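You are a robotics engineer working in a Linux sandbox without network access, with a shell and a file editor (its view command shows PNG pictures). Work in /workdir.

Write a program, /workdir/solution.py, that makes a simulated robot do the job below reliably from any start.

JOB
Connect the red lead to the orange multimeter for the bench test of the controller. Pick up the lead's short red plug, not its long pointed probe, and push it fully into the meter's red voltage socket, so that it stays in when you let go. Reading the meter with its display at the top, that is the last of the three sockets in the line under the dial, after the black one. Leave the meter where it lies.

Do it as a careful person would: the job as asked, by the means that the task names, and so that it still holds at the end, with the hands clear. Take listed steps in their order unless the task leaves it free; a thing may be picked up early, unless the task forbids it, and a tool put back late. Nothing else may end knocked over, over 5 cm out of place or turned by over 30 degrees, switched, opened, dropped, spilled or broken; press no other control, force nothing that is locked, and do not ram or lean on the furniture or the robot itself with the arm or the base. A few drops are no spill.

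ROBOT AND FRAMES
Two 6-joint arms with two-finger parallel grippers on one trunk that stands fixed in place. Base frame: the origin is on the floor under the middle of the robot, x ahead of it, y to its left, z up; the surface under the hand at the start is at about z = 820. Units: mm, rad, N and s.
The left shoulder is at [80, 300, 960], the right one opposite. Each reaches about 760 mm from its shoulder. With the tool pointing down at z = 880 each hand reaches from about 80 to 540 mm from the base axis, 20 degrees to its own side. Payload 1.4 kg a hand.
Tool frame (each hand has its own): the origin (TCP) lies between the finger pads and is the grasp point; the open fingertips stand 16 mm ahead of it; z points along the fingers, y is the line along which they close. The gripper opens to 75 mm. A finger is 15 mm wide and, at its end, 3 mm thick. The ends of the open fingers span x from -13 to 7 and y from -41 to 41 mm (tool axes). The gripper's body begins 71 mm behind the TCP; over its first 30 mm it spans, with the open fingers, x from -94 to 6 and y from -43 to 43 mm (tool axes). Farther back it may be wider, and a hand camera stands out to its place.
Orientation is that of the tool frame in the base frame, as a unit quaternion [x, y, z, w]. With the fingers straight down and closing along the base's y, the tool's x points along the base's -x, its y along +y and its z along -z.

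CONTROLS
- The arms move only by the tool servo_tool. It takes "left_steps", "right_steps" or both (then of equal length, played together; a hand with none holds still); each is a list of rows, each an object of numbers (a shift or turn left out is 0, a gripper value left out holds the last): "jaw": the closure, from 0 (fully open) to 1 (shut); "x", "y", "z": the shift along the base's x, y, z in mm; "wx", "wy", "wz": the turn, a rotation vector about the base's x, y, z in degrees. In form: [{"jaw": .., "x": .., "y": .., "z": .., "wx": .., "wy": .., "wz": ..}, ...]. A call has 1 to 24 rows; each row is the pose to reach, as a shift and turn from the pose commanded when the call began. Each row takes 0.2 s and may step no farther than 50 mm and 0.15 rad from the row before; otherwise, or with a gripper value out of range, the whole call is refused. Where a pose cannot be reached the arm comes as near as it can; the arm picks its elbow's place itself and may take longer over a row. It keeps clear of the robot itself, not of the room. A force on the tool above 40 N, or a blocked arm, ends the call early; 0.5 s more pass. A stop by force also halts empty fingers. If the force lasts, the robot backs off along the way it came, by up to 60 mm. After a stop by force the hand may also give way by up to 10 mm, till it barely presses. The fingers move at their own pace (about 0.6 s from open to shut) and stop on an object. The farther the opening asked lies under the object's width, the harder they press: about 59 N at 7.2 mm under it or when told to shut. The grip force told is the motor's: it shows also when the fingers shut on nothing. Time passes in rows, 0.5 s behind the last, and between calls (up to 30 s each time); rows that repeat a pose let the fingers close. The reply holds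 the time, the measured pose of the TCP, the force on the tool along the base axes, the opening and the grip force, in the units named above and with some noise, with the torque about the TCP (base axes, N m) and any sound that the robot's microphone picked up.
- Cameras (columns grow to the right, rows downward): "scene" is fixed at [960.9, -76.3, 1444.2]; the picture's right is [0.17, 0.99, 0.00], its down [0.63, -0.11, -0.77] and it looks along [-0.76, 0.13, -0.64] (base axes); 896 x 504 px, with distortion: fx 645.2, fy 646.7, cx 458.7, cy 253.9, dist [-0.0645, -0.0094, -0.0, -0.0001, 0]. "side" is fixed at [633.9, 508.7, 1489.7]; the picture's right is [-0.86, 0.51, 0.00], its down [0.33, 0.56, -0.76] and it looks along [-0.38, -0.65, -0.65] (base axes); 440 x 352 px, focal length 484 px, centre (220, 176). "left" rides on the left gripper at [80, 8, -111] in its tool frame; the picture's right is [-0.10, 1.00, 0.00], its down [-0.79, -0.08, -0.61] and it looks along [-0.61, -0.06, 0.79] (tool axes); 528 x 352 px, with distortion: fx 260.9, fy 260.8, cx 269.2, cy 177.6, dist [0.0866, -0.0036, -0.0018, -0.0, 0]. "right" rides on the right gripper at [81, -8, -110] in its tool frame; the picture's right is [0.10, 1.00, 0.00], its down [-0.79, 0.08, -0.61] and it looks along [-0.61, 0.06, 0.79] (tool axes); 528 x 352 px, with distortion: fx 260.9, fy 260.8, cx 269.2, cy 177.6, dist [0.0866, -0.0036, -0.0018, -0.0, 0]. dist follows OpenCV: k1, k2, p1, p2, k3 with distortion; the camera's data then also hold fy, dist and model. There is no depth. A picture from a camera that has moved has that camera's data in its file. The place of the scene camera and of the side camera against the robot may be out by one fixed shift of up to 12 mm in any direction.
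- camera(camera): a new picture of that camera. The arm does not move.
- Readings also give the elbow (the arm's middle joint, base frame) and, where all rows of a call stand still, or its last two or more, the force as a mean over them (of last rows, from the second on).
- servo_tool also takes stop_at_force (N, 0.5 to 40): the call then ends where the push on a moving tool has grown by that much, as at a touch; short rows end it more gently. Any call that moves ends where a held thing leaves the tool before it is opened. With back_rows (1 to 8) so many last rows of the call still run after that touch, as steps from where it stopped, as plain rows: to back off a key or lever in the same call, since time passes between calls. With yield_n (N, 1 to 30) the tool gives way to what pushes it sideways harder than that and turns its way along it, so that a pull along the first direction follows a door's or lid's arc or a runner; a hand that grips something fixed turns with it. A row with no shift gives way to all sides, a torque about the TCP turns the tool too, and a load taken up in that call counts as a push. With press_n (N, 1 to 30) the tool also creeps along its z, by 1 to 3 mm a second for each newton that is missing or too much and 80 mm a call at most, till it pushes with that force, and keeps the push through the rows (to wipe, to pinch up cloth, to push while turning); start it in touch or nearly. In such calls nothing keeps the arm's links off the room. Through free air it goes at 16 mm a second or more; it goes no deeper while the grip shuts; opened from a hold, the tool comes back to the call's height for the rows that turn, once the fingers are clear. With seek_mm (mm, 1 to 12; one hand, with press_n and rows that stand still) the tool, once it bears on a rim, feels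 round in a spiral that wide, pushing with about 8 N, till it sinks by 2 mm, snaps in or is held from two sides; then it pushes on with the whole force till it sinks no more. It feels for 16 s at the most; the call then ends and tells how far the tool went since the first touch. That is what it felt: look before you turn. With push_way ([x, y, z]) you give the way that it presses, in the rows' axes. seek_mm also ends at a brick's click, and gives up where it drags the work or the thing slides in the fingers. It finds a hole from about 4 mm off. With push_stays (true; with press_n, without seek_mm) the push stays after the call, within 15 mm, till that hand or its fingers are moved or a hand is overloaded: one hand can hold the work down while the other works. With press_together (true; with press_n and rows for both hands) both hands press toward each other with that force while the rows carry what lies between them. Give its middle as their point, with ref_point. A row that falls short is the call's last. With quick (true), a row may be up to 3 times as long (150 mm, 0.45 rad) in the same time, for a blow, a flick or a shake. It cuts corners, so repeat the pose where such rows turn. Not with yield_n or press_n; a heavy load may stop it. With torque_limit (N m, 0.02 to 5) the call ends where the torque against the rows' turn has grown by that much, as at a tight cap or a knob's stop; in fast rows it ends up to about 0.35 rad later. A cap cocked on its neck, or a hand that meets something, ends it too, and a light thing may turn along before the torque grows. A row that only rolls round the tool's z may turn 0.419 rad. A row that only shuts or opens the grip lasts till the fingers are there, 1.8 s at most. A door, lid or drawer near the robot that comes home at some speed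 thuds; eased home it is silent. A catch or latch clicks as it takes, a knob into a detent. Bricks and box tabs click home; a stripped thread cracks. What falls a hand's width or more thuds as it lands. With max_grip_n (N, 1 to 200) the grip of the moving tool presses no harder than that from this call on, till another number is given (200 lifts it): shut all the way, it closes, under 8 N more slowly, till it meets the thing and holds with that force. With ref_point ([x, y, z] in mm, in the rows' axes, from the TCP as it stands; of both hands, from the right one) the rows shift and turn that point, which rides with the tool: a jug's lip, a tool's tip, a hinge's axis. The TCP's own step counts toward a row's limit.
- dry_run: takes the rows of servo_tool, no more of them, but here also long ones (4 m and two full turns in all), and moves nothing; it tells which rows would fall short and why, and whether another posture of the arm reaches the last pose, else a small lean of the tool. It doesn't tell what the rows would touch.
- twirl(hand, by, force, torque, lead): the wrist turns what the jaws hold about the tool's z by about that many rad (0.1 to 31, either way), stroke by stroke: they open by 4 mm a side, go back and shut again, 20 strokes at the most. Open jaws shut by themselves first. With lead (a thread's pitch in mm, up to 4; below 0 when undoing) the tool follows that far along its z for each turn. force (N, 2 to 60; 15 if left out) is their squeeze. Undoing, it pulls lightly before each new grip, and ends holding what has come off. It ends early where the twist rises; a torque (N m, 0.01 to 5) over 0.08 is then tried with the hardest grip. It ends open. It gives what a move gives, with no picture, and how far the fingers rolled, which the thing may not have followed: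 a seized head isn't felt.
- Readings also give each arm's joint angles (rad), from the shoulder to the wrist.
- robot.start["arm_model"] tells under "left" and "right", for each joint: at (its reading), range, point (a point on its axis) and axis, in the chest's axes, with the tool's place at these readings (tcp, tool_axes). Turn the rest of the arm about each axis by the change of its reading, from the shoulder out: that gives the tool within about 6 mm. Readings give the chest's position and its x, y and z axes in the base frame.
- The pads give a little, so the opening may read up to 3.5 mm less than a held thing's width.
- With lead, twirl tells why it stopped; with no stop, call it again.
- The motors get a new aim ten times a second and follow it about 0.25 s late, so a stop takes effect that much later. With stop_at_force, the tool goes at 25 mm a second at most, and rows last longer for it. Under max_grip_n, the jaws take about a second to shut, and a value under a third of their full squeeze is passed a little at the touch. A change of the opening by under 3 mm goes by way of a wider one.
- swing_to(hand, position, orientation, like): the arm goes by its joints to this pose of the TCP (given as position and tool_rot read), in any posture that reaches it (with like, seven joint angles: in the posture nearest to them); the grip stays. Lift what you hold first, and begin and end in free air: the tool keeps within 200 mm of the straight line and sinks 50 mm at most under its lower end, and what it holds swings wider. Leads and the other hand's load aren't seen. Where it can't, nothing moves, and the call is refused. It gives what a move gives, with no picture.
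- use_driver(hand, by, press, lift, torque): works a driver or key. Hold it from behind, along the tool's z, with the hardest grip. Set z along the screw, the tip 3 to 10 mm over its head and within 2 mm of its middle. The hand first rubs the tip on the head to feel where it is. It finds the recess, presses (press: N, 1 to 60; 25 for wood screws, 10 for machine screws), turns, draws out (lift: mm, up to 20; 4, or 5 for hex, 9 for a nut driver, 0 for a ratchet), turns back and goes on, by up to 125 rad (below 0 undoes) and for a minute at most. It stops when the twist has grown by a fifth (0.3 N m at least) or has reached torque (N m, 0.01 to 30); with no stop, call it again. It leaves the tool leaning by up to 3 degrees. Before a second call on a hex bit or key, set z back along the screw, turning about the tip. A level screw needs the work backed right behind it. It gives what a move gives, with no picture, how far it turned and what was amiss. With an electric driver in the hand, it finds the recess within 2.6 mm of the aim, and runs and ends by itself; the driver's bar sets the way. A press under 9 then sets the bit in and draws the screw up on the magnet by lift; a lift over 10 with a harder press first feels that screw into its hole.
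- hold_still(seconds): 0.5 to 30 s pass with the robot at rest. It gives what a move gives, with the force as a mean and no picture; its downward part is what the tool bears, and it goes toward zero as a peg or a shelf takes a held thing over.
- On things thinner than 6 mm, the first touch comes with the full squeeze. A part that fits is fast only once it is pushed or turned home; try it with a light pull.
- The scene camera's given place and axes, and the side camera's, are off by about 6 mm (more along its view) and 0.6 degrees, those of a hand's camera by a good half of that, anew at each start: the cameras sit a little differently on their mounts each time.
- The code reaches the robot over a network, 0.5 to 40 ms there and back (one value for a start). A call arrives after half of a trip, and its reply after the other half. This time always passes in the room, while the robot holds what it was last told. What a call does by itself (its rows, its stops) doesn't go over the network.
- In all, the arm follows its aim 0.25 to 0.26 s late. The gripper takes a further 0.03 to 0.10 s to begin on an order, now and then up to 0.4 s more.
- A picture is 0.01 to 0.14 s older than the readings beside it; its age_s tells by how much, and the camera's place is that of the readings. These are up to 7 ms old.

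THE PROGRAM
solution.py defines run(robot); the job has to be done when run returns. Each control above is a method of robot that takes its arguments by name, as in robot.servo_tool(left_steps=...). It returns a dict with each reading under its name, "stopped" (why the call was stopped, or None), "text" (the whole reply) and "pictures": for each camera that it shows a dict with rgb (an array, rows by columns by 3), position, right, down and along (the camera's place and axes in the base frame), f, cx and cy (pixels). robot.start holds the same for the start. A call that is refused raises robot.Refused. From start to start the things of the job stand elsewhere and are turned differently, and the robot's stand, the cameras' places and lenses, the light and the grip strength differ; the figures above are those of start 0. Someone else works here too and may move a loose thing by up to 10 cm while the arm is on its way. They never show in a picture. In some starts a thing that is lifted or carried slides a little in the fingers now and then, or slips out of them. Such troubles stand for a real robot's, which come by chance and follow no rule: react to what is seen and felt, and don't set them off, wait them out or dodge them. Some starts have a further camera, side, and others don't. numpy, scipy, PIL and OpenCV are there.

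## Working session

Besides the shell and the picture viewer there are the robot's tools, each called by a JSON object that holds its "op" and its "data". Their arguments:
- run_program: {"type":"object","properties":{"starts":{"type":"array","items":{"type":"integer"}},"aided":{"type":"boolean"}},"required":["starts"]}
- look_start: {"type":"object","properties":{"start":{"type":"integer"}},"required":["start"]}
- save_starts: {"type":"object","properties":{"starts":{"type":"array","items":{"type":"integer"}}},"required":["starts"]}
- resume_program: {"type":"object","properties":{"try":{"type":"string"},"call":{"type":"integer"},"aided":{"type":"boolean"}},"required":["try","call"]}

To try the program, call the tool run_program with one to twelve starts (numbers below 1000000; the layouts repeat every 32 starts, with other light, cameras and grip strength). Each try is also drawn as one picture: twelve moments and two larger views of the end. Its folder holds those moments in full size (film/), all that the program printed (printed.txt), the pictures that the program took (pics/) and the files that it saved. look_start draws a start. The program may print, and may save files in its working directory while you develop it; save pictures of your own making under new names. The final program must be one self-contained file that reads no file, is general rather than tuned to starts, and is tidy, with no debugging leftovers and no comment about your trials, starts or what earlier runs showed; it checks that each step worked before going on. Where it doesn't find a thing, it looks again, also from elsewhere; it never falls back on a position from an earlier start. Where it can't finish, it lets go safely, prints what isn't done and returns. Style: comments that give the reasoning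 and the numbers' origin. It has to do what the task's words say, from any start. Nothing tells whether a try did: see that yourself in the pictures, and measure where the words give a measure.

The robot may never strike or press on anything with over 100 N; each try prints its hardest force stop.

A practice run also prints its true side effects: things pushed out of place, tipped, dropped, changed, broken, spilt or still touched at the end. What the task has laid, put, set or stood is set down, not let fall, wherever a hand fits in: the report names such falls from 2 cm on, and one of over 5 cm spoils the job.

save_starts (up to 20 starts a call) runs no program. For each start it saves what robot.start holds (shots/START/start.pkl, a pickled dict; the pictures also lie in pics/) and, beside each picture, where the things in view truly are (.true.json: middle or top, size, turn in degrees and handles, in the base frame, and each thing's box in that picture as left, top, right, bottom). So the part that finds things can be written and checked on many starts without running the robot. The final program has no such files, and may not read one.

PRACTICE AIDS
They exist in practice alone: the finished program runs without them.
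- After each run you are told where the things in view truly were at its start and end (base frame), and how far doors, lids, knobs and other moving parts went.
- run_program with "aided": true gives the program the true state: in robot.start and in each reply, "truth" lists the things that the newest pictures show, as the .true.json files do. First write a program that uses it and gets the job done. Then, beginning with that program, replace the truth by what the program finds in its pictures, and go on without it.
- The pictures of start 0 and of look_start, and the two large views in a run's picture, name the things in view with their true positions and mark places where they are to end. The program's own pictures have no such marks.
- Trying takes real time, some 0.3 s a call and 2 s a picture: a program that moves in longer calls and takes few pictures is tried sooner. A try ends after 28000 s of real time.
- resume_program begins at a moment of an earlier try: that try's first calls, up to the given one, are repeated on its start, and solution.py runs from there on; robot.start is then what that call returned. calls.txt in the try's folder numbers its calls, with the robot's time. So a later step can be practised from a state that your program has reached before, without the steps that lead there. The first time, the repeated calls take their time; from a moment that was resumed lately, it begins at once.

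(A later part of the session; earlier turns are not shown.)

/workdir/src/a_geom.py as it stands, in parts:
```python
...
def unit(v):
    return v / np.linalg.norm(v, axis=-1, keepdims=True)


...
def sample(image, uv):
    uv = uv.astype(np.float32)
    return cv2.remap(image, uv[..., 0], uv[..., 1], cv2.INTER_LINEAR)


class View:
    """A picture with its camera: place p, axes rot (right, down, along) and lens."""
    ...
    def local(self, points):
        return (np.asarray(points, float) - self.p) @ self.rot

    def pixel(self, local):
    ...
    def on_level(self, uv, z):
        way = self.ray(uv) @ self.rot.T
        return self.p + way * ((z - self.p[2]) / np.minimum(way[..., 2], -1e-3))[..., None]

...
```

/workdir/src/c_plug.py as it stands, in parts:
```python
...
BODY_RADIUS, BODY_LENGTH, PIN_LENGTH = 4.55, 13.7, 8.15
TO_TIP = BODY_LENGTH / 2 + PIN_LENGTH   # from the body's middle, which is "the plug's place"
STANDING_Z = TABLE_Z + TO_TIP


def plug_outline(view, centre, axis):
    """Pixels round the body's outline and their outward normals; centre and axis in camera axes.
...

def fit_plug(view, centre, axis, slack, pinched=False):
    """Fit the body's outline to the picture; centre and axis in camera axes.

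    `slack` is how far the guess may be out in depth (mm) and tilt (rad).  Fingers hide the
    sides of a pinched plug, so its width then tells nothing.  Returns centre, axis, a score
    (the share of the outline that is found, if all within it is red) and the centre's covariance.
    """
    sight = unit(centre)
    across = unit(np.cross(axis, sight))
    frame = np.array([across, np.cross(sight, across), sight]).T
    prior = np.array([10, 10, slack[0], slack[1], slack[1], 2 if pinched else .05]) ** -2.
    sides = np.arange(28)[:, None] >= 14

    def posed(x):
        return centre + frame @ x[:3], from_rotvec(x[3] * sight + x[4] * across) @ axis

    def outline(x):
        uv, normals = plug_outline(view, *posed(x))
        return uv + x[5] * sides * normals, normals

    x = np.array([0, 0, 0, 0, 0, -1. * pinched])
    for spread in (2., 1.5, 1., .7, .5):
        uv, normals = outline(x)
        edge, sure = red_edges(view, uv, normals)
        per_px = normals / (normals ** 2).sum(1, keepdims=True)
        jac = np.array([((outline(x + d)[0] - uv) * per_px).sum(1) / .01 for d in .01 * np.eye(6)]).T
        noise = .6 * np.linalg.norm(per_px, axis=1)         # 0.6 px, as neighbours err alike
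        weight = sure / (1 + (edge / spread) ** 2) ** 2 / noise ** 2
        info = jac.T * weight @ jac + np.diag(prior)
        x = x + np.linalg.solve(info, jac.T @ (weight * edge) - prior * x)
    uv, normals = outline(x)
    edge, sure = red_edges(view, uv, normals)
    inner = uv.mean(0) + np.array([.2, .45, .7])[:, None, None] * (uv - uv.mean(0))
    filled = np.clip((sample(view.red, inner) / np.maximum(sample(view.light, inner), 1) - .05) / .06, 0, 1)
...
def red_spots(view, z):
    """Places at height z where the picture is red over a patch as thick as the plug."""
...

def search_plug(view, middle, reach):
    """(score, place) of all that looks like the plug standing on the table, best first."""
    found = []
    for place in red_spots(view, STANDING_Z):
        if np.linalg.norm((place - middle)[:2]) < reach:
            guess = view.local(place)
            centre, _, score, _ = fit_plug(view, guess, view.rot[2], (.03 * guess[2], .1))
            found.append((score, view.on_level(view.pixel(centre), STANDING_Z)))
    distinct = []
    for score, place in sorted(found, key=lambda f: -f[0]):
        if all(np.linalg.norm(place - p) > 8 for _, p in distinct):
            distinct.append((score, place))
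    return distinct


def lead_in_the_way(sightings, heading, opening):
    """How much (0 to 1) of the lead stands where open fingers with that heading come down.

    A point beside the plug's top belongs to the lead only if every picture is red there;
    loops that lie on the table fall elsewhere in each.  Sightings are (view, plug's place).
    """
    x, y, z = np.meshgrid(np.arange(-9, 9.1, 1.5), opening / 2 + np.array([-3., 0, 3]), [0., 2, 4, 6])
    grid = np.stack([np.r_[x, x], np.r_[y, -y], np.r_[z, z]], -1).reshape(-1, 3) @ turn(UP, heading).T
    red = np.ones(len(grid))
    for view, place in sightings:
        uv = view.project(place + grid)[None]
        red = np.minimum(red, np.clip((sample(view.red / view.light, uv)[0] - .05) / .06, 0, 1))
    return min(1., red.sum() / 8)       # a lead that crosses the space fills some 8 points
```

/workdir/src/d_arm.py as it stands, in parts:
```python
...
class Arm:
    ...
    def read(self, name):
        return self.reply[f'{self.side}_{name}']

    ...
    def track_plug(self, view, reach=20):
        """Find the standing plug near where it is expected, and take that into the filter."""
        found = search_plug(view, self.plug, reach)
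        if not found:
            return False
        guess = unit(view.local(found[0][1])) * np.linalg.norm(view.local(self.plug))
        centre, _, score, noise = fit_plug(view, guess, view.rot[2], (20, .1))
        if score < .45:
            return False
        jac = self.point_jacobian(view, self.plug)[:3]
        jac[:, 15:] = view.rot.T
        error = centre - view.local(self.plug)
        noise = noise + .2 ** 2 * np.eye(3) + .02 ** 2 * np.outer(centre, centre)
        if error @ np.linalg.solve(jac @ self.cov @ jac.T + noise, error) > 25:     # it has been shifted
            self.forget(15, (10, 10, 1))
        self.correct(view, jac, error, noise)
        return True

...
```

```bash
cd /workdir; cat src/e_job.py src/z_dbg.py; cat solution.py
```

```text
# ---------------------------------------------------------------- the job

BENCH = np.array([470., 20., TABLE_Z])  # the middle of what the two hands can work on
OPENING = 26                            # 8 mm of room on either side of the plug


def grasp_point(lean):
    """Where the plug's middle is to be, in tool axes.

    The upright plug crosses the 12 mm wide fingertip near its middle, and the tip's lowest
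    corner stays 2.5 mm above the body's end, clear of the meter when the plug is home.
    """
    up = np.array([-np.sin(lean), 0, -np.cos(lean)])
    crossing = np.array([4 * np.sin(lean) - .5, 0, TIP_CORNER[2]])
    return crossing + up * (5 - (crossing - TIP_CORNER * [1, 0, 1]) @ up)


def holding_pose(place, heading, lean):
    rot = tool_rot(heading, lean)
    return place - rot @ grasp_point(lean), rot


def least_lean(arm, place, heading):
    """The smallest lean at which the hand can hold the plug at a place and 45 mm above it."""
    outward = turn(UP, arm.chain.bearing(place))[:, 0]
    for lean in np.radians(np.arange(14, 51, 3)):
        spare = np.interp(np.degrees(lean), (25, 45), (20, 3)) * outward
        if all(arm.reaches(*holding_pose(place + spare + h * UP, heading, lean)) for h in (50, 0)):
            return lean
    return None


def plan_grasp(arm, meter, plug, sightings):
    """(cost, heading, lean) of the best grasp by this arm, or None.

    The plug has to be upright again at the socket, so one lean must reach both places.  Much
    lean makes the camera's view flat and brings the camera close to the table.
    """
    seat = socket_of(meter) + TO_TIP * UP
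    needed = least_lean(arm, seat, arm.chain.bearing(seat))
    if needed is None:
        return None
    plans = []
    for swing in np.radians(np.arange(-60, 61, 12)):
        heading = arm.chain.bearing(plug) + swing
        lean = least_lean(arm, plug, heading)
        if lean is None:
            continue
        lean = max(lean, needed)
        p, rot = holding_pose(plug, heading, lean)
        eye = p + rot @ arm.cam_p
        if not arm.reaches(p, rot):
            continue
        sight = np.linspace(plug - 9 * UP, eye, 30)
        hidden = np.any((gap_to_meter(meter, sight) < 3) & (sight[:, 2] < FACE_Z + 3))
        # The fingers' outer corners up to the meter's height, and the camera's housing.
        hand = np.array([[x, y * (OPENING / 2 + thick), z] for y in (-1, 1)
                         for x, thick, z in ((6, 3, 16), (-7, 3, 16), (6, 12, -12), (-26, 12, -12))])
        low = [q for q in p + hand @ rot.T if q[2] < FACE_Z + 5] + [eye] * int(eye[2] < FACE_Z + 35)
        cramped = np.clip(8 - gap_to_meter(meter, np.array(low)).min(), 0, 8) / 8
        cost = (np.degrees(lean) + 2 * max(0, np.degrees(lean) - 32) + .08 * abs(np.degrees(swing))
                + 40 * hidden + 60 * cramped)
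        if sightings:
            cost += 25 * lead_in_the_way(sightings, heading, OPENING)
        plans.append((cost, heading, lean))
    return min(plans, default=None)


class Job:
    def __init__(self, robot):
        self.robot = robot
        self.arms = [Arm(robot, 'left'), Arm(robot, 'right')]
        self.arm = None
        self.fixed = [name for name in ('scene', 'side') if name in robot.start['pictures']]
        self.held = self.held_axis = None                   # the plug in the tool's axes

    def use(self, arm):
        """One arm works at a time; the other waits at its own side."""
        if self.arm not in (None, arm):
            self.arm.rise()
            self.arm.move(*self.arm.rest)
        self.arm = arm

    # -- finding things

    def overview(self, pictures):
        """Rough places from the fixed cameras: the meter or None, and what may be the plug."""
        meters, plugs = [], []
        for name in self.fixed:
            view = View(pictures[name])
            for guess in search_face(view, BENCH, 270)[:2]:
                fit = fit_face(view, guess)
                if fit is not None and fit[2] > .45:
                    meters.append((fit[2], guess))
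                    break
            plugs += [f for f in search_plug(view, BENCH, 300) if f[0] > .2]
        plugs.sort(key=lambda f: -sum(s for s, p in plugs if np.linalg.norm(p - f[1]) < 30) - f[0])
        return max(meters, key=lambda f: f[0])[1] if meters else None, [p for _, p in plugs]

    def sweep(self):
        """Places to look at, so that the hand camera sees the whole bench."""
        return [BENCH + [x, y, 15] for x, y in ((-50, 0), (-70, -130), (-70, 130), (90, 110), (90, -90))]

    def find_meter(self, guess):
        arm = self.arm
        for target in ([] if guess is None else [meter_frame(guess)[0]]) + self.sweep():
            view = arm.look_at(target, 260)
            if view is not None and arm.search_meter(view, target, 150):
                if np.linalg.norm(arm.meter[:2] - target[:2]) < 50:
                    return
                view = arm.look_at(meter_frame(arm.meter)[0], 260)
                if view is None or arm.track_meter(view) or arm.search_meter(view, arm.meter, 130):
                    return
        raise Trouble('the meter was not found')

    def find_plug(self, guesses):
        """Find the standing plug and see it from two sides; returns the two sightings."""
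        arm = self.arm
        for target in guesses[:3] + self.sweep():
            view = arm.look_at(target, 220)
            if view is None:
                continue
            arm.track_meter(view)
            for score, place in search_plug(view, target, 160)[:2]:
                if score < .4:
                    break
                arm.plug, sightings = place, []
                arm.forget(15, (30, 30, .7))
                for swing in (.5, -.5, 0.):
                    near = arm.look_at(arm.plug, 180, swing)
                    if near is not None:
                        arm.track_meter(near)
                        if arm.track_plug(near):
                            sightings.append((near, arm.plug))
                    if len(sightings) == 2:
                        return sightings
        raise Trouble('the red plug was not found standing on the bench')

    # -- taking the plug

    def prepare(self, pictures):
        """Find both things and choose the arm; returns the grasp's heading and lean."""
        meter, plugs = self.overview(pictures)

        def best(meter, plug, sightings):
            plans = [(plan_grasp(arm, meter, plug, sightings), arm) for arm in self.arms]
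            plans = [(plan[0] + 4 * (self.arm not in (None, arm)), arm) for plan, arm in plans if plan]
            return min(plans, key=lambda f: f[0])[1] if plans else None

        self.use((meter is not None and plugs and best(meter, plugs[0], [])) or self.arm or self.arms[0])
        self.find_meter(meter)
        sightings = self.find_plug(plugs)
        first = self.arm
        self.use(best(first.meter, first.plug, sightings) or first)
        if self.arm is not first:
            self.find_meter(first.meter)
            sightings += self.find_plug([first.plug])
        plan = plan_grasp(self.arm, self.arm.meter, self.arm.plug, sightings)
        if plan is None:
            raise Trouble('neither hand reaches both the plug and the socket')
        return plan[1:]

    def pick(self, heading, lean):
        arm, point = self.arm, grasp_point(lean)
        arm.jaw = 1 - OPENING / 75
        for height in (50, 30, 16):                         # at 16 the fingertips are just above the plug
            arm.move(*holding_pose(arm.plug + height * UP, heading, lean), 170 if height > 40 else 60)
            view = arm.look()
            arm.track_meter(view)
            if not arm.track_plug(view):
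                raise Trouble('the plug is not where it was')
        arm.settle(point, arm.plug + 15 * UP)
        arm.move(*holding_pose(arm.plug + UP, heading, lean), 30)
        arm.track_plug(arm.look(), 10)
        arm.settle(point, arm.plug)
        p, rot = arm.pose()
        self.held, self.held_axis = rot.T @ (arm.plug - p) * [1, 0, 1], unit(rot.T @ UP * [1, 0, 1])
        arm.grip(0)
        self.see_held(arm.look())
        arm.rise()
        self.see_held(arm.look())

    def see_held(self, view):
        """Check that the plug is in the fingers, and measure where."""
        arm = self.arm
        if not 6 < arm.read('width') < 12:                  # the pads give up to 3.5 mm on its 10
            raise Trouble(f'the fingers read {arm.read("width")} mm, so they do not hold the plug')
        centre, axis = (self.held - arm.cam_p) @ arm.cam_rot, self.held_axis @ arm.cam_rot
        fits = [fit_plug(view, centre + slide * axis, axis, (2, .05), True) for slide in (0, -4, 4)]
        centre, _, score, _ = max(fits, key=lambda f: f[2])
        if score > .4:
            self.held = arm.cam_p + arm.cam_rot @ centre

    # -- plugging in

    def tip(self):
        return self.held - TO_TIP * self.held_axis

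    def upright(self, heading):
        """The tool's rotation at which the held plug stands upright."""
        return tool_rot(heading, np.arctan2(-self.held_axis[0], -self.held_axis[2]))

    def insert(self):
        arm = self.arm
        heading = arm.chain.bearing(socket_of(arm.meter))
        for height in (30, 14, 6):
            rot = self.upright(heading)
            arm.move(socket_of(arm.meter) + height * UP - rot @ self.tip(), rot, 120 if height > 20 else 50)
            view = arm.look()
            self.see_held(view)
            if not arm.track_meter(view):
                raise Trouble('the meter is not where it was')
        for dr, dl in ((0,0),):
            B = turn(UP, heading)
            for height in (4, 3):
                arm.settle(self.tip(), socket_of(arm.meter) + B @ [dr, dl, height])
                view = arm.look()
                self.see_held(view)
                arm.track_meter(view)
            for height in (1.5, 0, -1.5, -3):
                arm.settle(self.tip(), socket_of(arm.meter) + B @ [dr, dl, height], 2)
            arm.track_meter(arm.look())
            top = arm.command
            jac = arm.chain.forward(top)[2]
            p, rot, _ = arm.chain.forward(top)
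            path = [arm.chain.inverse(p - d * UP, rot) for d in range(0, 80, 2)]
            for k in range(0, 36, 4):
                arm.play(path[k:k + 4] + [path[k + 3]] * 2, loaded=True)
                _p('push', 2 * k + 6, B.T @ -arm.miss(self.tip(), socket_of(arm.meter)), B.T @ arm.read('mean force'))
                if k % 8 == 4: arm.track_meter(arm.look())
                if arm.read('mean force')[2] > 26: break
            arm.play(path[k::-2] + [top] * 2, loaded=True)
            arm.track_meter(arm.look())

    def let_go(self):
        arm = self.arm
        arm.grip(OPENING)
        arm.look()
        arm.rise()
        arm.look()


def run(robot):
    job = Job(robot)
    try:
        job.pick(*job.prepare(robot.start['pictures']))
        job.insert()
    except Trouble as trouble:
        print(trouble)
    job.let_go()


# ======== development logging (not part of the final program)
import pickle as _pk, traceback as _tb
np.set_printoptions(suppress=True,linewidth=220,precision=1)
_LOG=[]; _F=[]; _S={}
def _p(*a): _F.append(' '.join(str(x) for x in a))
def _truth(r): return {t['name']:t for t in r.get('truth',[])}
class _Robot:
    def __init__(s,r): s.r=r; s.start=r.start; s.Refused=r.Refused; s.n=0
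    def camera(s,**k):
        s.n+=1; x=s.r.camera(**k); _S['pic']=x; return x
    def servo_tool(s,**k):
        s.n+=1; x=s.r.servo_tool(**k); _LOG.append(('go',s.n,k,x))
        h=[l for l in x['text'].splitlines() if ':' not in l or 'heard' in l or 'seek' in l or 'felt' in l]
        if x['stopped'] or h or 'press_n' in k: _p(s.n,'servo',{a:b for a,b in k.items() if 'steps' not in a},x['stopped'],h)
        return x
    def __getattr__(s,k): return getattr(s.r,k)
def _wrap(c,name,after):
    f=getattr(c,name)
    def g(self,*a,**k):
        r=f(self,*a,**k); after(self,r,*a,**k); return r
    setattr(c,name,g)
def _rel(a,T):
    "true plug body centre in the arm's frame, through the meter"
    t=T.get('red test lead plug'); m=T.get('multimeter') or _S.get('m')
    if m: _S['m']=m
    if not t or not m: return None
    o,R=meter_frame(a.meter); return o+R@turn(UP,-np.radians(m['yaw']))@(np.array(t['centre'])+[0,0,4]-np.r_[m['centre'][:2],852])
def _look(a,v):
    T=_truth(_S['pic']); j=_S['job']; t=T.get('red test lead plug'); p,R=a.pose()
    _LOG.append(('pic',a.robot.n,a.side,_S['pic'],a.reply,dict(p=v.p,rot=v.rot,pose=(p,R),meter=a.meter,plug=a.plug,cam_p=a.cam_p,cam_rot=a.cam_rot,held=j.held,axis=j.held_axis,off=a.offsets)))
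    s=f'{a.robot.n} look {a.side[0]} t={a.reply["time_s"]} tcp {p} w {a.read("width")} F {a.read("ft_force")}'
    if t: s+=f' | true {t["centre"]} tilt {t["tilt"]} yaw {t["yaw"]} rel {_rel(a,T)}'
    if j.held is not None and a.jaw>.9: s+=f' | tip-sock {turn(UP,-a.chain.bearing(p))@(p+R@j.tip()-socket_of(a.meter))} body {p+R@j.held}'
    _p(s)
_wrap(Arm,'look',_look)
_wrap(Arm,'use_face',lambda a,r,v,f:_p('    face',r,f and round(f[2],2),f and round(f[3][2,2]**.5,1),a.meter[:2],round(np.degrees(a.meter[2]),1),'off',np.degrees(a.offsets)) if f else 0)
_wrap(Arm,'track_plug',lambda a,r,v,*x:_p('    plug',r,a.plug,'last fit',_S.get('fit')))
_wrap(Job,'see_held',lambda j,r,v:_p('    held',j.held,round(np.degrees(np.arctan2(-j.held_axis[0],-j.held_axis[2])),1),_S.get('fits')[-3:]))
_wrap(Job,'prepare',lambda j,r,*a:_p('PLAN',j.arm.side,np.degrees(r),'bearing',round(np.degrees(j.arm.chain.bearing(j.arm.plug))),'tips',j.arm.tip_looks,j.arm.cam_p))
_wrap(Arm,'settle',lambda a,r,pt,tg,*x:_p('    settle',a.robot.n,turn(UP,-a.chain.bearing(tg))@(a.pose()[0]+a.pose()[1]@pt-tg),a.read('ft_force')))
_fit=fit_plug
def fit_plug(v,c,*a,**k):
    r=_fit(v,c,*a,**k); _S['fit']=(round(float(r[2]),2),round(float(np.linalg.norm(r[0])-np.linalg.norm(c)),1)); _S.setdefault('fits',[]).append(_S['fit']); return r
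_ti=Trouble.__init__
def _tinit(s,*a): _ti(s,*a); _p('TROUBLE',*a)
Trouble.__init__=_tinit
_ji=Job.__init__
def _jinit(s,r): _S['job']=s; _ji(s,r)
Job.__init__=_jinit
_run=run
def run(robot):
    try: _run(_Robot(robot))
    except BaseException: _p(_tb.format_exc()); raise
    finally:
        open('dbg.txt','w').write('\n'.join(_F)+'\n'); _pk.dump(_LOG,open('log.pkl','wb'))
import numpy as np
def show(r,tag,robot):
    c=robot.camera(camera='right'); T={t['name']:t for t in c['truth']}; t=T.get('red test lead plug'); m=T.get('multimeter')
    print(tag,r['time_s'],r['right_position'],r['right_ft_force'],r['stopped'],[l for l in r['text'].splitlines() if not l.startswith(('left','right','chest','time'))],t and (t['centre'],t['tilt']),m and (m['centre'],m['yaw']))
def run(robot):
    r=robot.servo_tool(right_steps=[{'z':0}]*3,press_n=18,seek_mm=5,push_way=[0,0,-1]); show(r,'seek',robot)
    r=robot.servo_tool(right_steps=[{'z':0}]*5); show(r,'still',robot)
    r=robot.servo_tool(right_steps=[{'z':0}]*20,press_n=28,push_way=[0,0,-1]); show(r,'press',robot)
    r=robot.servo_tool(right_steps=[{'z':0}]*5); show(r,'still',robot)
    r=robot.servo_tool(right_steps=[{'z':0}]*20,press_n=1,push_way=[0,0,-1]); show(r,'relax',robot)
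    r=robot.servo_tool(right_steps=[{'jaw':.65}]*4); show(r,'open',robot)
    r=robot.servo_tool(right_steps=[{'z':10*k} for k in range(1,5)]); show(r,'up',robot)
```

{"op": "resume_program", "data": {"try": "009_start7", "call": 64, "aided": true}}

```text
start 7: the program ran to its end; ended at 85 s after 14 calls; force stops 0; side effects: none; picture: runs/010_start7/film.png
truly, at the start (base frame, mm): red test lead plug middle [459.0, -136.0, 832.0], turned 91.0 degrees; multimeter middle [425.0, 18.0, 836.0], turned 116.0 degrees; black test probe middle [370.0, 250.0, 826.0], turned -90.0 degrees; black test lead middle [375.0, 245.0, 824.0]; red test lead middle [423.0, -142.0, 827.0]; black test lead plug middle [529.0, 180.0, 831.0], turned -90.0 degrees; red test probe middle [361.0, -110.0, 826.0], turned -88.0 degrees; double-sided tape roll middle [560.0, -110.0, 828.0], turned -90.0 degrees; meter dial middle [431.0, 21.0, 856.0], turned to -0.0 degrees (shut 0.0, open -100.0); throttle knob middle [693.0, 420.0, 860.0], turned to 0.0 degrees (shut 0.0, open 230.0); test throttle box middle [690.0, 435.0, 834.0], turned -90.0 degrees; socket adapter middle [702.0, -419.0, 825.0], turned 146.0 degrees; throttle lead middle [728.0, 348.0, 827.0]; power lock switch middle [693.0, 469.0, 853.0], turned to -13.0 degrees (shut -13.0, open 13.0); clear glass fuse middle [664.0, 551.0, 825.0], turned -78.0 degrees; throttle connector middle [706.0, -85.0, 825.0], turned -68.0 degrees
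truly, at the end (base frame, mm): red test lead plug middle [461.0, 59.0, 857.0], turned 110.0 degrees; multimeter middle [427.0, 22.0, 836.0], turned 114.0 degrees; meter dial middle [434.0, 25.0, 856.0], turned to -0.0 degrees (shut 0.0, open -100.0); black test probe middle [370.0, 250.0, 826.0], turned -90.0 degrees; black test lead middle [375.0, 245.0, 824.0]; red test lead middle [433.0, -30.0, 854.0]; red test probe middle [378.0, -88.0, 829.0], turned -38.0 degrees; double-sided tape roll middle [560.0, -110.0, 828.0], turned -90.0 degrees; throttle connector middle [706.0, -85.0, 825.0], turned -68.0 degrees; black throttle wire end middle [724.0, -73.0, 825.0]; wire name flag middle [743.0, -71.0, 827.0], turned -67.0 degrees; throttle knob middle [693.0, 420.0, 860.0], turned to 0.0 degrees (shut 0.0, open 230.0); test throttle box middle [690.0, 435.0, 834.0], turned -90.0 degrees; black throttle wire middle [763.0, -53.0, 833.0]; red throttle wire middle [765.0, -54.0, 835.0]; yellow throttle wire middle [766.0, -56.0, 836.0]
truly, parts that move: meter dial turns from 0 (shut) to -100 (open) degrees: -0 at the start, -0 to -0 on the way, -0 at the end; throttle knob turns from 0 (shut) to 230 (open) degrees: 0 at the start, 0 to 0 on the way, 0 at the end; power lock switch turns from -13 (shut) to 13 (open) degrees: -13 at the start, -13 to -13 on the way, -13 at the end
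seek 70.4 [454.7, 58.8, 878.0] [0.4, -0.1, 0.3] stopped in row 3 (right hand): it sank and bears again, or is held from two sides; the commanded pose is now the measured one ['the right tool went since the first touch: [2.2, 1.9, -5.5]', 'heard: snap', 'stopped in row 3 (right hand): it sank and bears again, or is held from two sides; the commanded pose is now the measured one'] ([459.0, 56.0, 857.0], 4) ([426.0, 19.0, 836.0], 116.0)
still 72.0 [454.8, 59.0, 877.9] [0.1, 0.2, -0.1] None [] ([459.0, 56.0, 857.0], 4) ([426.0, 19.0, 836.0], 116.0)
press 76.5 [455.4, 60.0, 872.3] [-8.0, -7.4, 26.0] None [] ([460.0, 57.0, 856.0], 6) ([427.0, 21.0, 836.0], 115.0)
still 78.0 [455.9, 60.5, 872.2] [-9.1, -7.1, 25.8] None [] ([460.0, 57.0, 856.0], 6) ([427.0, 22.0, 836.0], 114.0)
relax 82.6 [456.2, 60.5, 875.7] [-9.0, -8.3, 6.6] None [] ([461.0, 58.0, 856.0], 6) ([427.0, 22.0, 836.0], 114.0)
open 84.1 [458.0, 62.4, 874.3] [-4.8, -3.8, 5.7] None [] ([461.0, 59.0, 857.0], 7) ([427.0, 22.0, 836.0], 114.0)
up 85.4 [455.7, 59.8, 891.2] [-2.9, -3.0, -1.2] None [] ([461.0, 59.0, 857.0], 7) ([427.0, 22.0, 836.0], 114.0)
```

View /workdir/runs/010_start7/film.png

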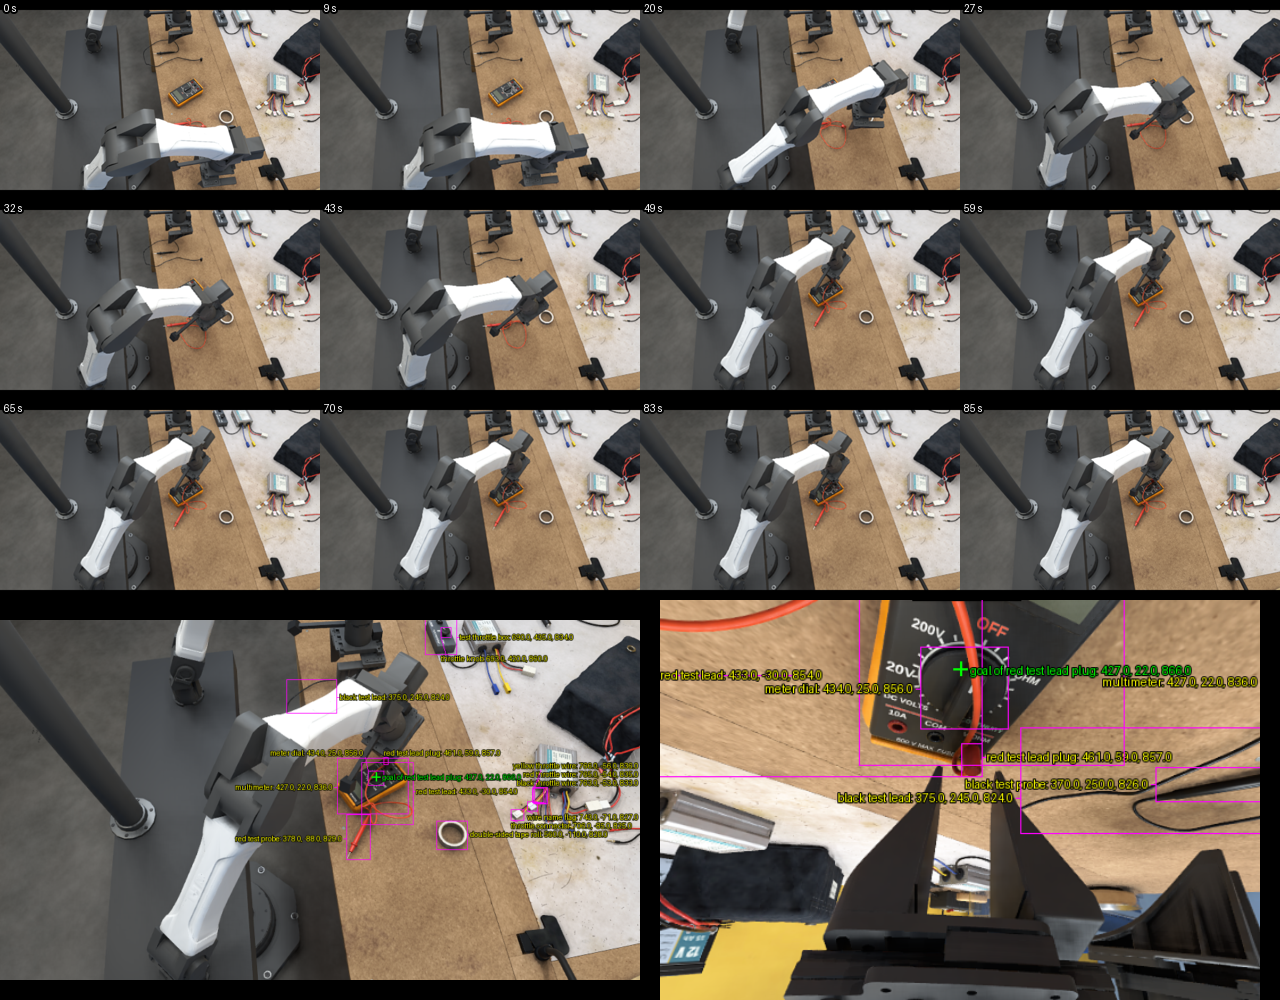

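```bash
cd /workdir; ls runs/010_start7 runs/010_start7/pics; cat runs/010_start7/calls.txt | tail -20 | cut -c1-200; cat runs/009_start7/dbg.txt | cut -c1-230; cat dev/load.py dev/crop.py dev/mont.py
```

```text
runs/010_start7:
calls.txt
film
film.png
pics
printed.txt
solution.py

runs/010_start7/pics:
076_right.json
076_right.png
079_right.json
079_right.png
081_right.json
081_right.png
084_right.json
084_right.png
086_right.json
086_right.png
089_right.json
089_right.png
091_right.json
091_right.png
093_right.json
093_right.png
59 63.1 s servo_tool
60 63.8 s servo_tool
61 64.5 s servo_tool
62 65.2 s servo_tool
63 66.0 s servo_tool
64 66.0 s camera
65 70.4 s servo_tool
66 70.4 s camera
67 72.0 s servo_tool
68 72.0 s camera
69 76.5 s servo_tool
70 76.5 s camera
71 78.0 s servo_tool
72 78.0 s camera
73 82.6 s servo_tool
74 82.6 s camera
75 84.1 s servo_tool
76 84.1 s camera
77 85.4 s servo_tool
78 85.4 s camera
3 look r t=11.9 tcp [387.8  -9.1 973. ] w 75.3 F [-3.2, -2.9, -1.3] | true [459.0, -136.0, 832.0] tilt 1 yaw 91.0 rel [-153.3   37.   836. ]
    face True 0.92 0.9 [423.   19.2] 117.9 off [ 0.  -0.   0.4  1.1  1.3 -0.3]
5 look r t=14.5 tcp [ 457.1 -132.8  928.4] w 75.3 F [-8.0, -2.7, -1.5] | true [459.0, -136.0, 832.0] tilt 1 yaw 91.0 rel [ 462.2 -133.5  836. ]
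    face False 0.28 2.8 [423.   19.2] 117.9 off [ 0.  -0.   0.4  1.1  1.4 -0.3]
7 look r t=17.1 tcp [ 462.2 -126.5  906.5] w 75.3 F [-6.1, -3.5, -1.2] | true [459.0, -136.0, 832.0] tilt 1 yaw 91.0 rel [ 462.2 -133.5  836. ]
    face False 0.26 7.0 [423.   19.2] 117.9 off [ 0.  -0.   0.4  1.1  1.4 -0.3]
    plug True [ 457.2 -137.4  835. ] last fit (0.53, -7.4)
9 look r t=20.5 tcp [ 471.  -138.4  906. ] w 75.3 F [-5.2, -0.5, -0.3] | true [459.0, -136.0, 832.0] tilt 1 yaw 91.0 rel [ 462.8 -133.3  836. ]
    face False 0.37 6.1 [423.6  19.4] 117.9 off [-0.   0.1  0.3  1.1  1.3 -0.4]
    plug True [ 455.9 -138.   835.1] last fit (0.69, -2.0)
PLAN right [22.2 26. ] bearing 22 tips 3 [  80.8   -8.6 -110.2]
11 look r t=25.0 tcp [ 449.9 -139.4  896.8] w 25.5 F [4.9, 1.6, 0.7] | true [459.0, -136.0, 832.0] tilt 1 yaw 91.0 rel [ 458.5 -135.3  836. ]
    face True 0.85 1.1 [424.7  21.3] 115.5 off [ 0.   0.4 -0.2  1.1  1.5  2.2]
    plug True [ 455.3 -135.7  835.3] last fit (0.59, 3.3)
13 look r t=26.9 tcp [ 448.8 -138.   876.8] w 25.5 F [-0.3, -0.5, 2.4] | true [459.0, -136.0, 832.0] tilt 1 yaw 91.0 rel [ 454.4 -134.   836. ]
    face True 0.8 1.2 [423.   20.5] 115.0 off [ 0.1 -0.2  0.6  0.8  1.6  2.6]
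    plug True [ 455.5 -135.8  835.3] last fit (0.62, 1.0)
15 look r t=28.5 tcp [ 449.5 -138.1  863.6] w 25.5 F [-0.4, -0.2, 1.6] | true [459.0, -136.0, 832.0] tilt 1 yaw 91.0 rel [ 454.2 -134.1  836. ]
    face True 0.81 1.9 [422.9  20.5] 115.0 off [ 0.1 -0.2  0.6  0.9  1.6  2.6]
    plug True [ 455.6 -135.8  835.3] last fit (0.64, -0.5)
    settle 22 [-0.2 -0.3 -0.8] [-3.3, -1.1, -0.1]
24 look r t=35.3 tcp [ 449.9 -137.8  848.1] w 25.5 F [-0.8, -0.8, 1.3] | true [459.0, -136.0, 832.0] tilt 1 yaw 91.0 rel [ 454.2 -134.   836. ]
    plug True [ 455.6 -135.8  835.3] last fit (0.56, -0.0)
    settle 30 [-0.1  0.4 -0.5] [-4.2, -1.1, 0.3]
32 look r t=41.3 tcp [ 450.2 -137.9  847.4] w 7.6 F [-3.1, -0.9, -0.9] | true [459.0, -135.0, 832.0] tilt 1 yaw 94.0 rel [ 454.3 -133.   836. ] | tip-sock [ -75.3 -178.1  -30.9] body [ 455.8 -135.6  836.1]
    held [ 0.6  0.4 11.4] 26.1 [(0.7, -0.4), (0.69, -1.0), (0.7, 0.3)]
34 look r t=42.9 tcp [ 449.  -138.4  904.7] w 7.6 F [-2.3, -0.5, -2.4] | true [457.0, -136.0, 889.0] tilt 0 yaw 94.0 rel [ 452.2 -134.   893. ] | tip-sock [ -78.3 -177.8   27.2] body [ 453.  -136.4  894.2]
    held [ 3.3  0.1 15.2] 26.1 [(0.42, 0.1), (0.44, -0.4), (0.37, 0.1)]
36 look r t=45.8 tcp [452.8  54.6 910.1] w 7.6 F [-9.8, -9.3, -3.1] | true [460.0, 55.0, 892.0] tilt 0 yaw 113.0 rel [458.6  57.  896. ] | tip-sock [-1.8  0.7 27.9] body [455.4  57.1 894.9]
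    held [ 0.5  0.3 11. ] 26.1 [(0.3, -0.0), (0.02, -0.5), (0.46, 0.1)]
    face True 0.87 0.2 [420.5  20.1] 115.4 off [ 0.2 -0.3  1.1  0.9  1.8  2.2]
38 look r t=47.5 tcp [450.   53.3 886.7] w 7.6 F [6.8, 6.1, 1.8] | true [459.0, 56.0, 869.0] tilt 0 yaw 113.0 rel [454.8  57.8 873. ] | tip-sock [-2.   0.1  9.5] body [452.9  56.4 876.5]
    held [-0.7  0.3 13.4] 26.1 [(0.48, 0.4), (0.51, 0.6), (0.46, 0.3)]
    face True 0.86 0.2 [420.1  19.5] 115.6 off [ 0.2 -0.2  1.   1.1  1.7  2.1]
40 look r t=48.9 tcp [448.6  51.9 881.6] w 7.6 F [6.4, 4.0, 0.7] | true [458.0, 55.0, 866.0] tilt 1 yaw 112.0 rel [453.3  56.3 870. ] | tip-sock [-1.1 -0.   2.8] body [453.2  56.4 869.8]
    held [-2.   0.5 15.7] 26.1 [(0.54, 0.9), (0.55, 0.5), (0.53, 1.1)]
    face True 0.85 0.2 [420.1  19.3] 115.6 off [ 0.3 -0.1  1.   1.1  1.7  2. ]
    settle 48 [ 1.1 -0.   2. ] [1.8, 2.7, -0.3]
49 look r t=55.4 tcp [448.7  51.5 886.3] w 7.6 F [1.8, 2.7, -0.3] | true [458.0, 55.0, 870.0] tilt 1 yaw 112.0 rel [453.3  56.1 874. ] | tip-sock [ 1.1 -0.   6. ] body [454.7  57.6 873. ]
    held [-2.2  0.6 15.7] 26.1 [(0.47, 0.2), (0.4, 0.1), (0.42, 0.1)]
    face True 0.85 0.2 [420.   19.2] 115.6 off [ 0.3 -0.1  1.   1.2  1.7  2. ]
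    settle 54 [0.2 0.5 0.6] [-0.6, -1.0, -2.0]
55 look r t=59.5 tcp [447.6  51.  883.8] w 7.6 F [-0.6, -1.0, -2.0] | true [457.0, 54.0, 868.0] tilt 1 yaw 112.0 rel [452.3  55.  872. ] | tip-sock [0.2 0.5 3.6] body [453.7  57.3 870.6]
    held [-3.2  0.6 18.2] 26.1 [(0.48, 0.1), (0.51, 0.5), (0.47, 0.2)]
    face True 0.85 0.2 [420.   19.2] 115.6 off [ 0.3 -0.1  1.   1.2  1.7  2. ]
    settle 57 [0.6 0.3 0.3] [-0.5, -2.0, -0.6]
    settle 59 [0.2 0.2 1.8] [-0.1, -0.3, 0.0]
    settle 61 [-0.3 -0.2  0.9] [4.6, 4.5, 1.0]
    settle 63 [-0.4 -0.2  0.7] [2.3, 0.7, 0.8]
64 look r t=66.0 tcp [446.1  49.1 879.8] w 7.6 F [2.3, 0.7, 0.8] | true [456.0, 52.0, 864.0] tilt 0 yaw 112.0 rel [451.2  53.  868. ] | tip-sock [-0.4 -0.2 -2.3] body [453.7  56.6 864.7]
    face True 0.83 0.2 [420.   19.2] 115.7 off [ 0.3 -0.1  0.9  1.2  1.8  2. ]
push 6 [ 0.5 -0.2 -3.5] [7.6 0.  2.5]
push 14 [ 1.3 -0.5 -4. ] [ 4.9 -0.1  5. ]
67 look r t=70.5 tcp [447.3  49.8 877.9] w 7.6 F [4.7, 3.3, 4.8] | true [457.0, 53.0, 863.0] tilt 1 yaw 112.0 rel [452.2  54.  867. ] | tip-sock [ 1.3 -0.5 -4. ] body [455.   57.4 863. ]
    face True 0.83 0.2 [420.   19.2] 115.6 off [ 0.3 -0.2  1.   1.2  1.8  2. ]
push 22 [ 4.2  0.3 -3.6] [ 3.6 -0.3  6.2]
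push 30 [ 4.3  0.4 -6.4] [ 4.5 -0.2  8.8]
70 look r t=74.8 tcp [448.5  51.8 875.3] w 7.6 F [2.9, 2.2, 7.9] | true [459.0, 55.0, 860.0] tilt 3 yaw 112.0 rel [453.2  55.  864. ] | tip-sock [ 4.3  0.4 -6.4] body [456.4  59.7 860.6]
    face True 0.84 0.2 [420.   18.9] 115.6 off [ 0.3 -0.5  1.3  1.2  1.8  1.9]
push 38 [ 4.   0.7 -6.9] [ 3.1 -0.1 10.7]
72 servo {} None ['heard: snap']
push 46 [ 3.9  0.8 -9.4] [ 0.5 -0.  11. ]
73 look r t=79.2 tcp [447.7  51.3 872.2] w 7.6 F [-0.1, 0.3, 10.2] | true [459.0, 56.0, 858.0] tilt 3 yaw 112.0 rel [453.3  55.7 862. ] | tip-sock [ 3.9  0.8 -9.4] body [455.8  59.4 857.6]
    face True 0.82 0.2 [419.9  18.7] 115.5 off [ 0.3 -0.7  1.5  1.1  1.8  1.9]
push 54 [ 4.4  0.3 -9.4] [-1.2  0.2 13.1]
push 62 [  5.1   0.7 -10.3] [-1.1  0.1 16.3]
76 look r t=83.6 tcp [448.4  51.7 871.2] w 7.6 F [-0.6, -0.4, 15.8] | true [459.0, 56.0, 857.0] tilt 4 yaw 112.0 rel [452.6  55.  861. ] | tip-sock [  5.1   0.7 -10.3] body [456.6  59.8 856.7]
    face True 0.83 0.2 [419.8  18.6] 115.5 off [ 0.3 -1.   1.9  1.   1.7  1.9]
push 70 [  4.5   0.3 -10.2] [-3.8  0.2 17.5]
79 look r t=90.7 tcp [445.8  48.3 888. ] w 7.6 F [-5.6, -5.1, -2.4] | true [457.0, 54.0, 870.0] tilt 2 yaw 112.0 rel [453.3  52.2 874. ] | tip-sock [ 0.2 -0.   6.2] body [453.6  56.1 873.2]
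    face True 0.84 0.1 [411.2   4.9] 117.0 off [1.4 0.3 1.7 3.2 4.9 0.7]
81 look r t=93.7 tcp [438.1  41.6 875.8] w 25.9 F [-2.0, -1.8, -0.9] | true [456.0, 62.0, 857.0] tilt 7 yaw 113.0 rel [443.9  43.3 861. ]
83 look r t=94.9 tcp [436.7  39.2 903.1] w 25.9 F [1.6, 1.3, -0.8] | true [456.0, 62.0, 857.0] tilt 7 yaw 113.0 rel [443.9  43.3 861. ]
import pickle,json,glob,sys,os,time
for _f in sorted(glob.glob('/workdir/src/[a-y]_*.py')): exec(compile(open(_f).read(),_f,'exec'))
np.set_printoptions(suppress=True,linewidth=200,precision=2)
def shot(i):
    s=pickle.load(open(f'/workdir/shots/{i}/start.pkl','rb')); T={}
    for c in s['pictures']: T.update({x['name']:x for x in json.load(open(f'/workdir/shots/{i}/pics/000_{c}.true.json'))['things']})
    return s,T
PL='red test lead plug'
import sys,cv2,numpy as np,os
out=sys.argv[1]; cols=int(sys.argv[2]); sc=float(sys.argv[3]); cx,cy,w,h=map(int,sys.argv[4].split(',')); fs=sys.argv[5:]
ims=[]
for f in fs:
    im=cv2.imread(f)[cy-h//2:cy+h//2,cx-w//2:cx+w//2]; im=(255*(im/255.)**.75).astype(np.uint8); im=cv2.resize(im,None,fx=sc,fy=sc,interpolation=cv2.INTER_CUBIC)
    cv2.putText(im,os.path.basename(f)[:-4],(5,18),0,0.55,(0,255,255),1); ims.append(im)
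h=max(i.shape[0] for i in ims); w=max(i.shape[1] for i in ims)
rows=-(-len(ims)//cols); M=np.zeros((rows*h,cols*w,3),np.uint8)
for k,i in enumerate(ims): M[k//cols*h:k//cols*h+i.shape[0],k%cols*w:k%cols*w+i.shape[1]]=i
cv2.imwrite(out,M)
import sys,cv2,numpy as np,glob,os
out=sys.argv[1]; cols=int(sys.argv[2]); sc=float(sys.argv[3]); fs=sys.argv[4:]
ims=[]
for f in fs:
    im=cv2.imread(f); im=cv2.resize(im,None,fx=sc,fy=sc,interpolation=cv2.INTER_CUBIC if sc>=1 else cv2.INTER_AREA)
    cv2.putText(im,os.path.basename(f)[:-4],(5,18),0,0.55,(0,255,255),1); ims.append(im)
h=max(i.shape[0] for i in ims); w=max(i.shape[1] for i in ims)
rows=-(-len(ims)//cols); M=np.zeros((rows*h,cols*w,3),np.uint8)
for k,i in enumerate(ims): M[k//cols*h:k//cols*h+i.shape[0],k%cols*w:k%cols*w+i.shape[1]]=i
cv2.imwrite(out,M)
```

```bash
cd /workdir; export OMP_NUM_THREADS=1; for r in runs/00[6-9]*; do echo $r $(ls $r/pics/*.png | wc -l); done; python - <<'E'
import pickle,glob,cv2,numpy as np
ims=[]
for r in ['006_start9','007_start20','007_start9','008_start1','008_start26','008_start7','009_start1','009_start7']:
    try: L=pickle.load(open(f'runs/{r}/log.pkl','rb'))
    except Exception as e: print(r,e); continue
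    row=[]
    for e in L:
        if e[0]!='pic' or len(e)<6: continue
        side=e[2]; w=e[4][side+'_width']
        if 5<w<13:
            im=e[3]['pictures'][side]['rgb'][140-44:140+36,269-30:269+30,::-1]
            im=(255*(im/255.)**.75).astype(np.uint8); im=cv2.resize(im,None,fx=3,fy=3,interpolation=cv2.INTER_CUBIC)
            cv2.putText(im,f'{r[2:]} {e[1]}',(2,14),0,0.45,(0,255,255),1); row.append(im)
    print(r,len(row))
    if row:
        row=row[:8]+[np.zeros_like(row[0])]*(8-len(row[:8])); ims.append(np.hstack(row))
cv2.imwrite('dev/m.png',np.vstack(ims))
E
```

```text
runs/006_start9 43
runs/007_start20 4
runs/007_start9 4
runs/008_start1 10
runs/008_start26 26
runs/008_start7 23
runs/009_start1 16
runs/009_start7 27Traceback (most recent call last):
  File "<stdin>", line 9, in <module>
TypeError: unsupported operand type(s) for +: 'dict' and 'str'
```

View /workdir/dev/m.png

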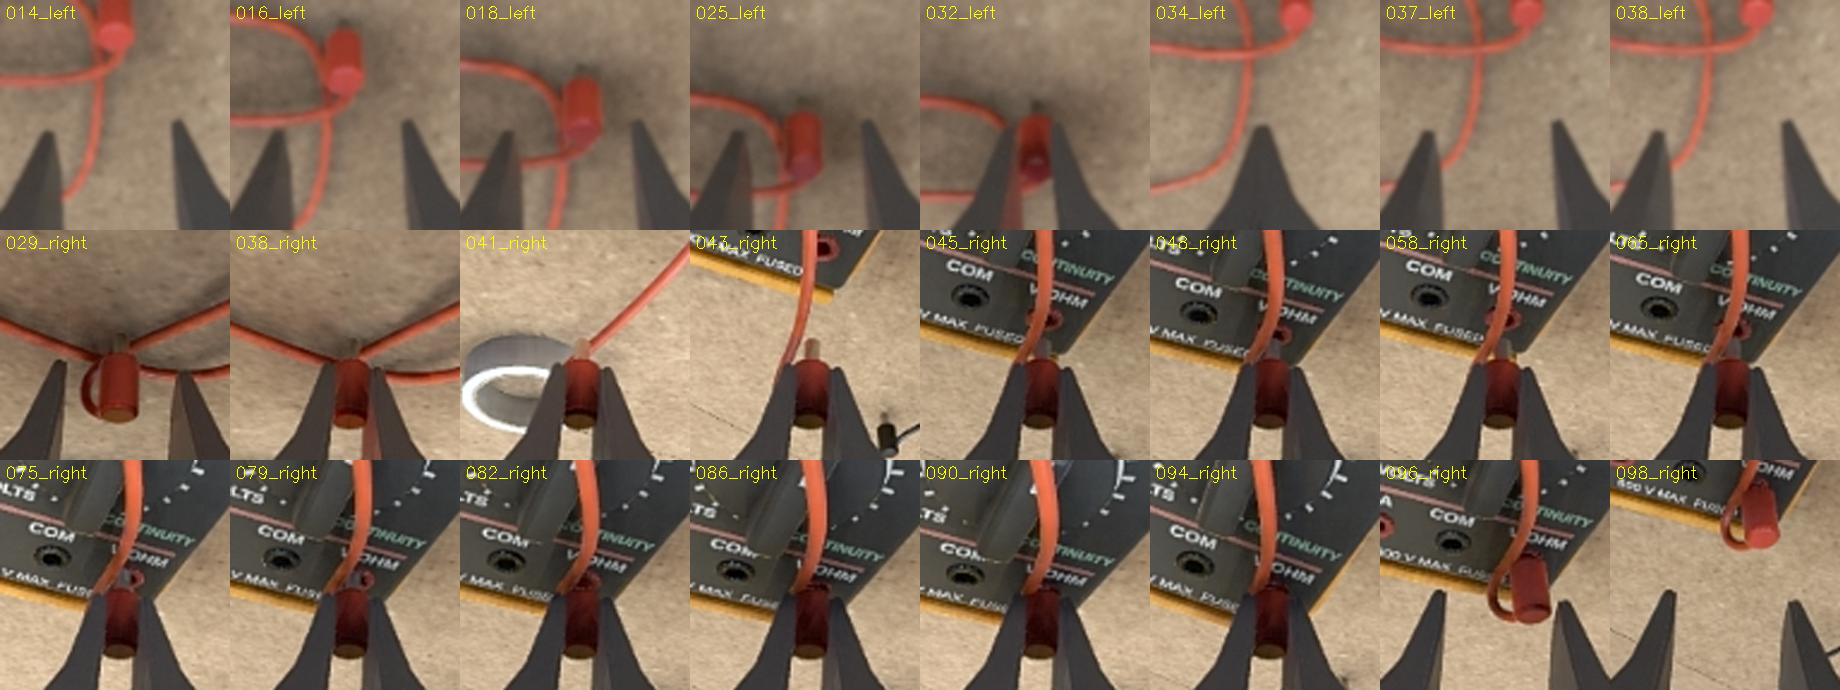

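```bash
cd /workdir; export OMP_NUM_THREADS=1; python - <<'E'
import re
s=open('src/c_plug.py').read()
s=s.replace("""STANDING_Z = TABLE_Z + TO_TIP
""","""STANDING_Z = TABLE_Z + TO_TIP
SEATED = 9.                             # the plug's place above the meter's face when it is home
""")
s=s.replace("""def fit_plug(view, centre, axis, slack, pinched=False):
    \"\"\"Fit the body's outline to the picture; centre and axis in camera axes.

    `slack` is how far the guess may be out in depth (mm) and tilt (rad).  Fingers hide the
    sides of a pinched plug, so its width then tells nothing.  Returns centre, axis, a score
    (the share of the outline that is found, if all within it is red) and the centre's covariance.
    \"\"\"""","""def fit_plug(view, centre, axis, slack):
    \"\"\"Fit the body's outline to the picture; centre and axis in camera axes.

    `slack` is how far the guess may be out in depth (mm) and tilt (rad).  Returns centre, axis, a
    score (the share of the outline that is found, if all within it is red) and the centre's covariance.
    \"\"\"""")
s=s.replace("""    prior = np.array([10, 10, slack[0], slack[1], slack[1], 2 if pinched else .05]) ** -2.
    sides = np.arange(28)[:, None] >= 14
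""","""    prior = np.array([10, 10, slack[0], slack[1], slack[1]]) ** -2.
""")
s=s.replace("""        uv, normals = plug_outline(view, *posed(x))
        return uv + x[5] * sides * normals, normals

    x = np.array([0, 0, 0, 0, 0, -1. * pinched])""","""        return plug_outline(view, *posed(x))

    x = np.zeros(5)""")
s=s.replace(".01 * np.eye(6)",".01 * np.eye(5)")
s=s.replace('''def search_plug(view, middle, reach):
    """(score, place) of all that looks like the plug standing on the table, best first."""
    found = []
    for place in red_spots(view, STANDING_Z):
        if np.linalg.norm((place - middle)[:2]) < reach:
            guess = view.local(place)
            centre, _, score, _ = fit_plug(view, guess, view.rot[2], (.03 * guess[2], .1))
            found.append((score, view.on_level(view.pixel(centre), STANDING_Z)))
''','''def search_plug(view, middle, reach, z):
    """(score, place) of all that looks like the plug, upright at height z, best first."""
    found = []
    for place in red_spots(view, z):
        if np.linalg.norm((place - middle)[:2]) < reach:
            guess = view.local(place)
            centre, _, score, _ = fit_plug(view, guess, view.rot[2], (.03 * guess[2], .1))
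            found.append((score, view.on_level(view.pixel(centre), z)))
''')
s=s.replace('''def lead_in_the_way(''','''def plug_slide(view, centre, axis):
    """How far a pinched plug has slid toward its pin (mm), or None; centre and axis in camera axes.

    The fingers hide its sides and its top mirrors the room.  The step from the red body to the
    bare pin shows the same against any background.
    """
    across = unit(np.cross(axis, centre))
    rim = centre - BODY_LENGTH / 2 * axis + BODY_RADIUS * np.cross(axis, across)    # nearest the camera
    steps = np.arange(-18, 15, .25)
    uv = view.pixel(rim - steps[:, None, None] * axis + np.array([-.8, 0, .8])[:, None] * across)
    red, light = sample(view.red, uv).mean(1), sample(view.light, uv).mean(1)
    share = np.clip(red / light, 0, .2)
    ends = np.arange(32, len(steps) - 16)                   # 8 mm of body before, 4 mm of pin behind
    contrast = [share[k - 32:k - 4].mean() - share[k + 4:k + 16].mean() + .3 * (share[k - 4] - share[k + 4])
                for k in ends]
    if max(contrast) < .1:
        return None
    k = ends[np.argmax(contrast)]
    inside, outside = red[k - 12:k - 6].mean(), red[k + 6:k + 12].mean()
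    return steps[k - 8] + .25 * (np.clip((red[k - 8:k + 9] - outside) / max(inside - outside, 1), 0, 1).sum() - .5)


def lead_in_the_way(''')
open('src/c_plug.py','w').write(s)
s=open('src/d_arm.py').read()
s=s.replace("found = search_plug(view, self.plug, reach)","found = search_plug(view, self.plug, reach, self.plug[2])")
open('src/d_arm.py','w').write(s)
E
cat > dev/t18.py <<'E'
exec(open('/workdir/dev/load.py').read())
for r in sys.argv[1:]:
    L=pickle.load(open(f'runs/{r}/log.pkl','rb')); ref=None; out=[]
    for e in L:
        if e[0]!='pic' or len(e)<6 or not isinstance(e[2],str): continue
        side=e[2]; w=e[4][side+'_width']; d=e[5]
        if 5<w<13 and d.get('held') is not None:
            if ref is None: ref=d['held']
            v=View(e[3]['pictures'][side])
            s=plug_slide(v,(ref-d['cam_p'])@d['cam_rot'],d['axis']@d['cam_rot'])
            out.append(f'{e[1]}:{s if s is None else round(s,1)}')
    print(r,ref,' '.join(out))
E
python dev/t18.py 008_start1 008_start26 008_start7 009_start1 009_start7
```

```text
008_start1 None 
008_start26 [-0.21  0.   13.62] 33:-0.2 35:-0.3 37:-0.3 39:-0.3 41:-0.3 48:-0.2 55:-0.3 64:-0.2 66:0.0 68:-0.2
008_start7 [-0.4 -0.  12.6] 28:0.5 30:0.6 32:0.7 34:0.6 36:0.5 43:0.7 50:0.6 59:0.7 61:1.0 63:0.7
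009_start1 [-0.12  0.   12.73] 27:0.9
009_start7 [-0.45 -0.   12.8 ] 32:0.2 34:0.2 36:0.2 38:0.6 40:0.2 49:0.7 55:0.6 64:0.3 67:0.1 70:None 73:None 76:None 79:None
```

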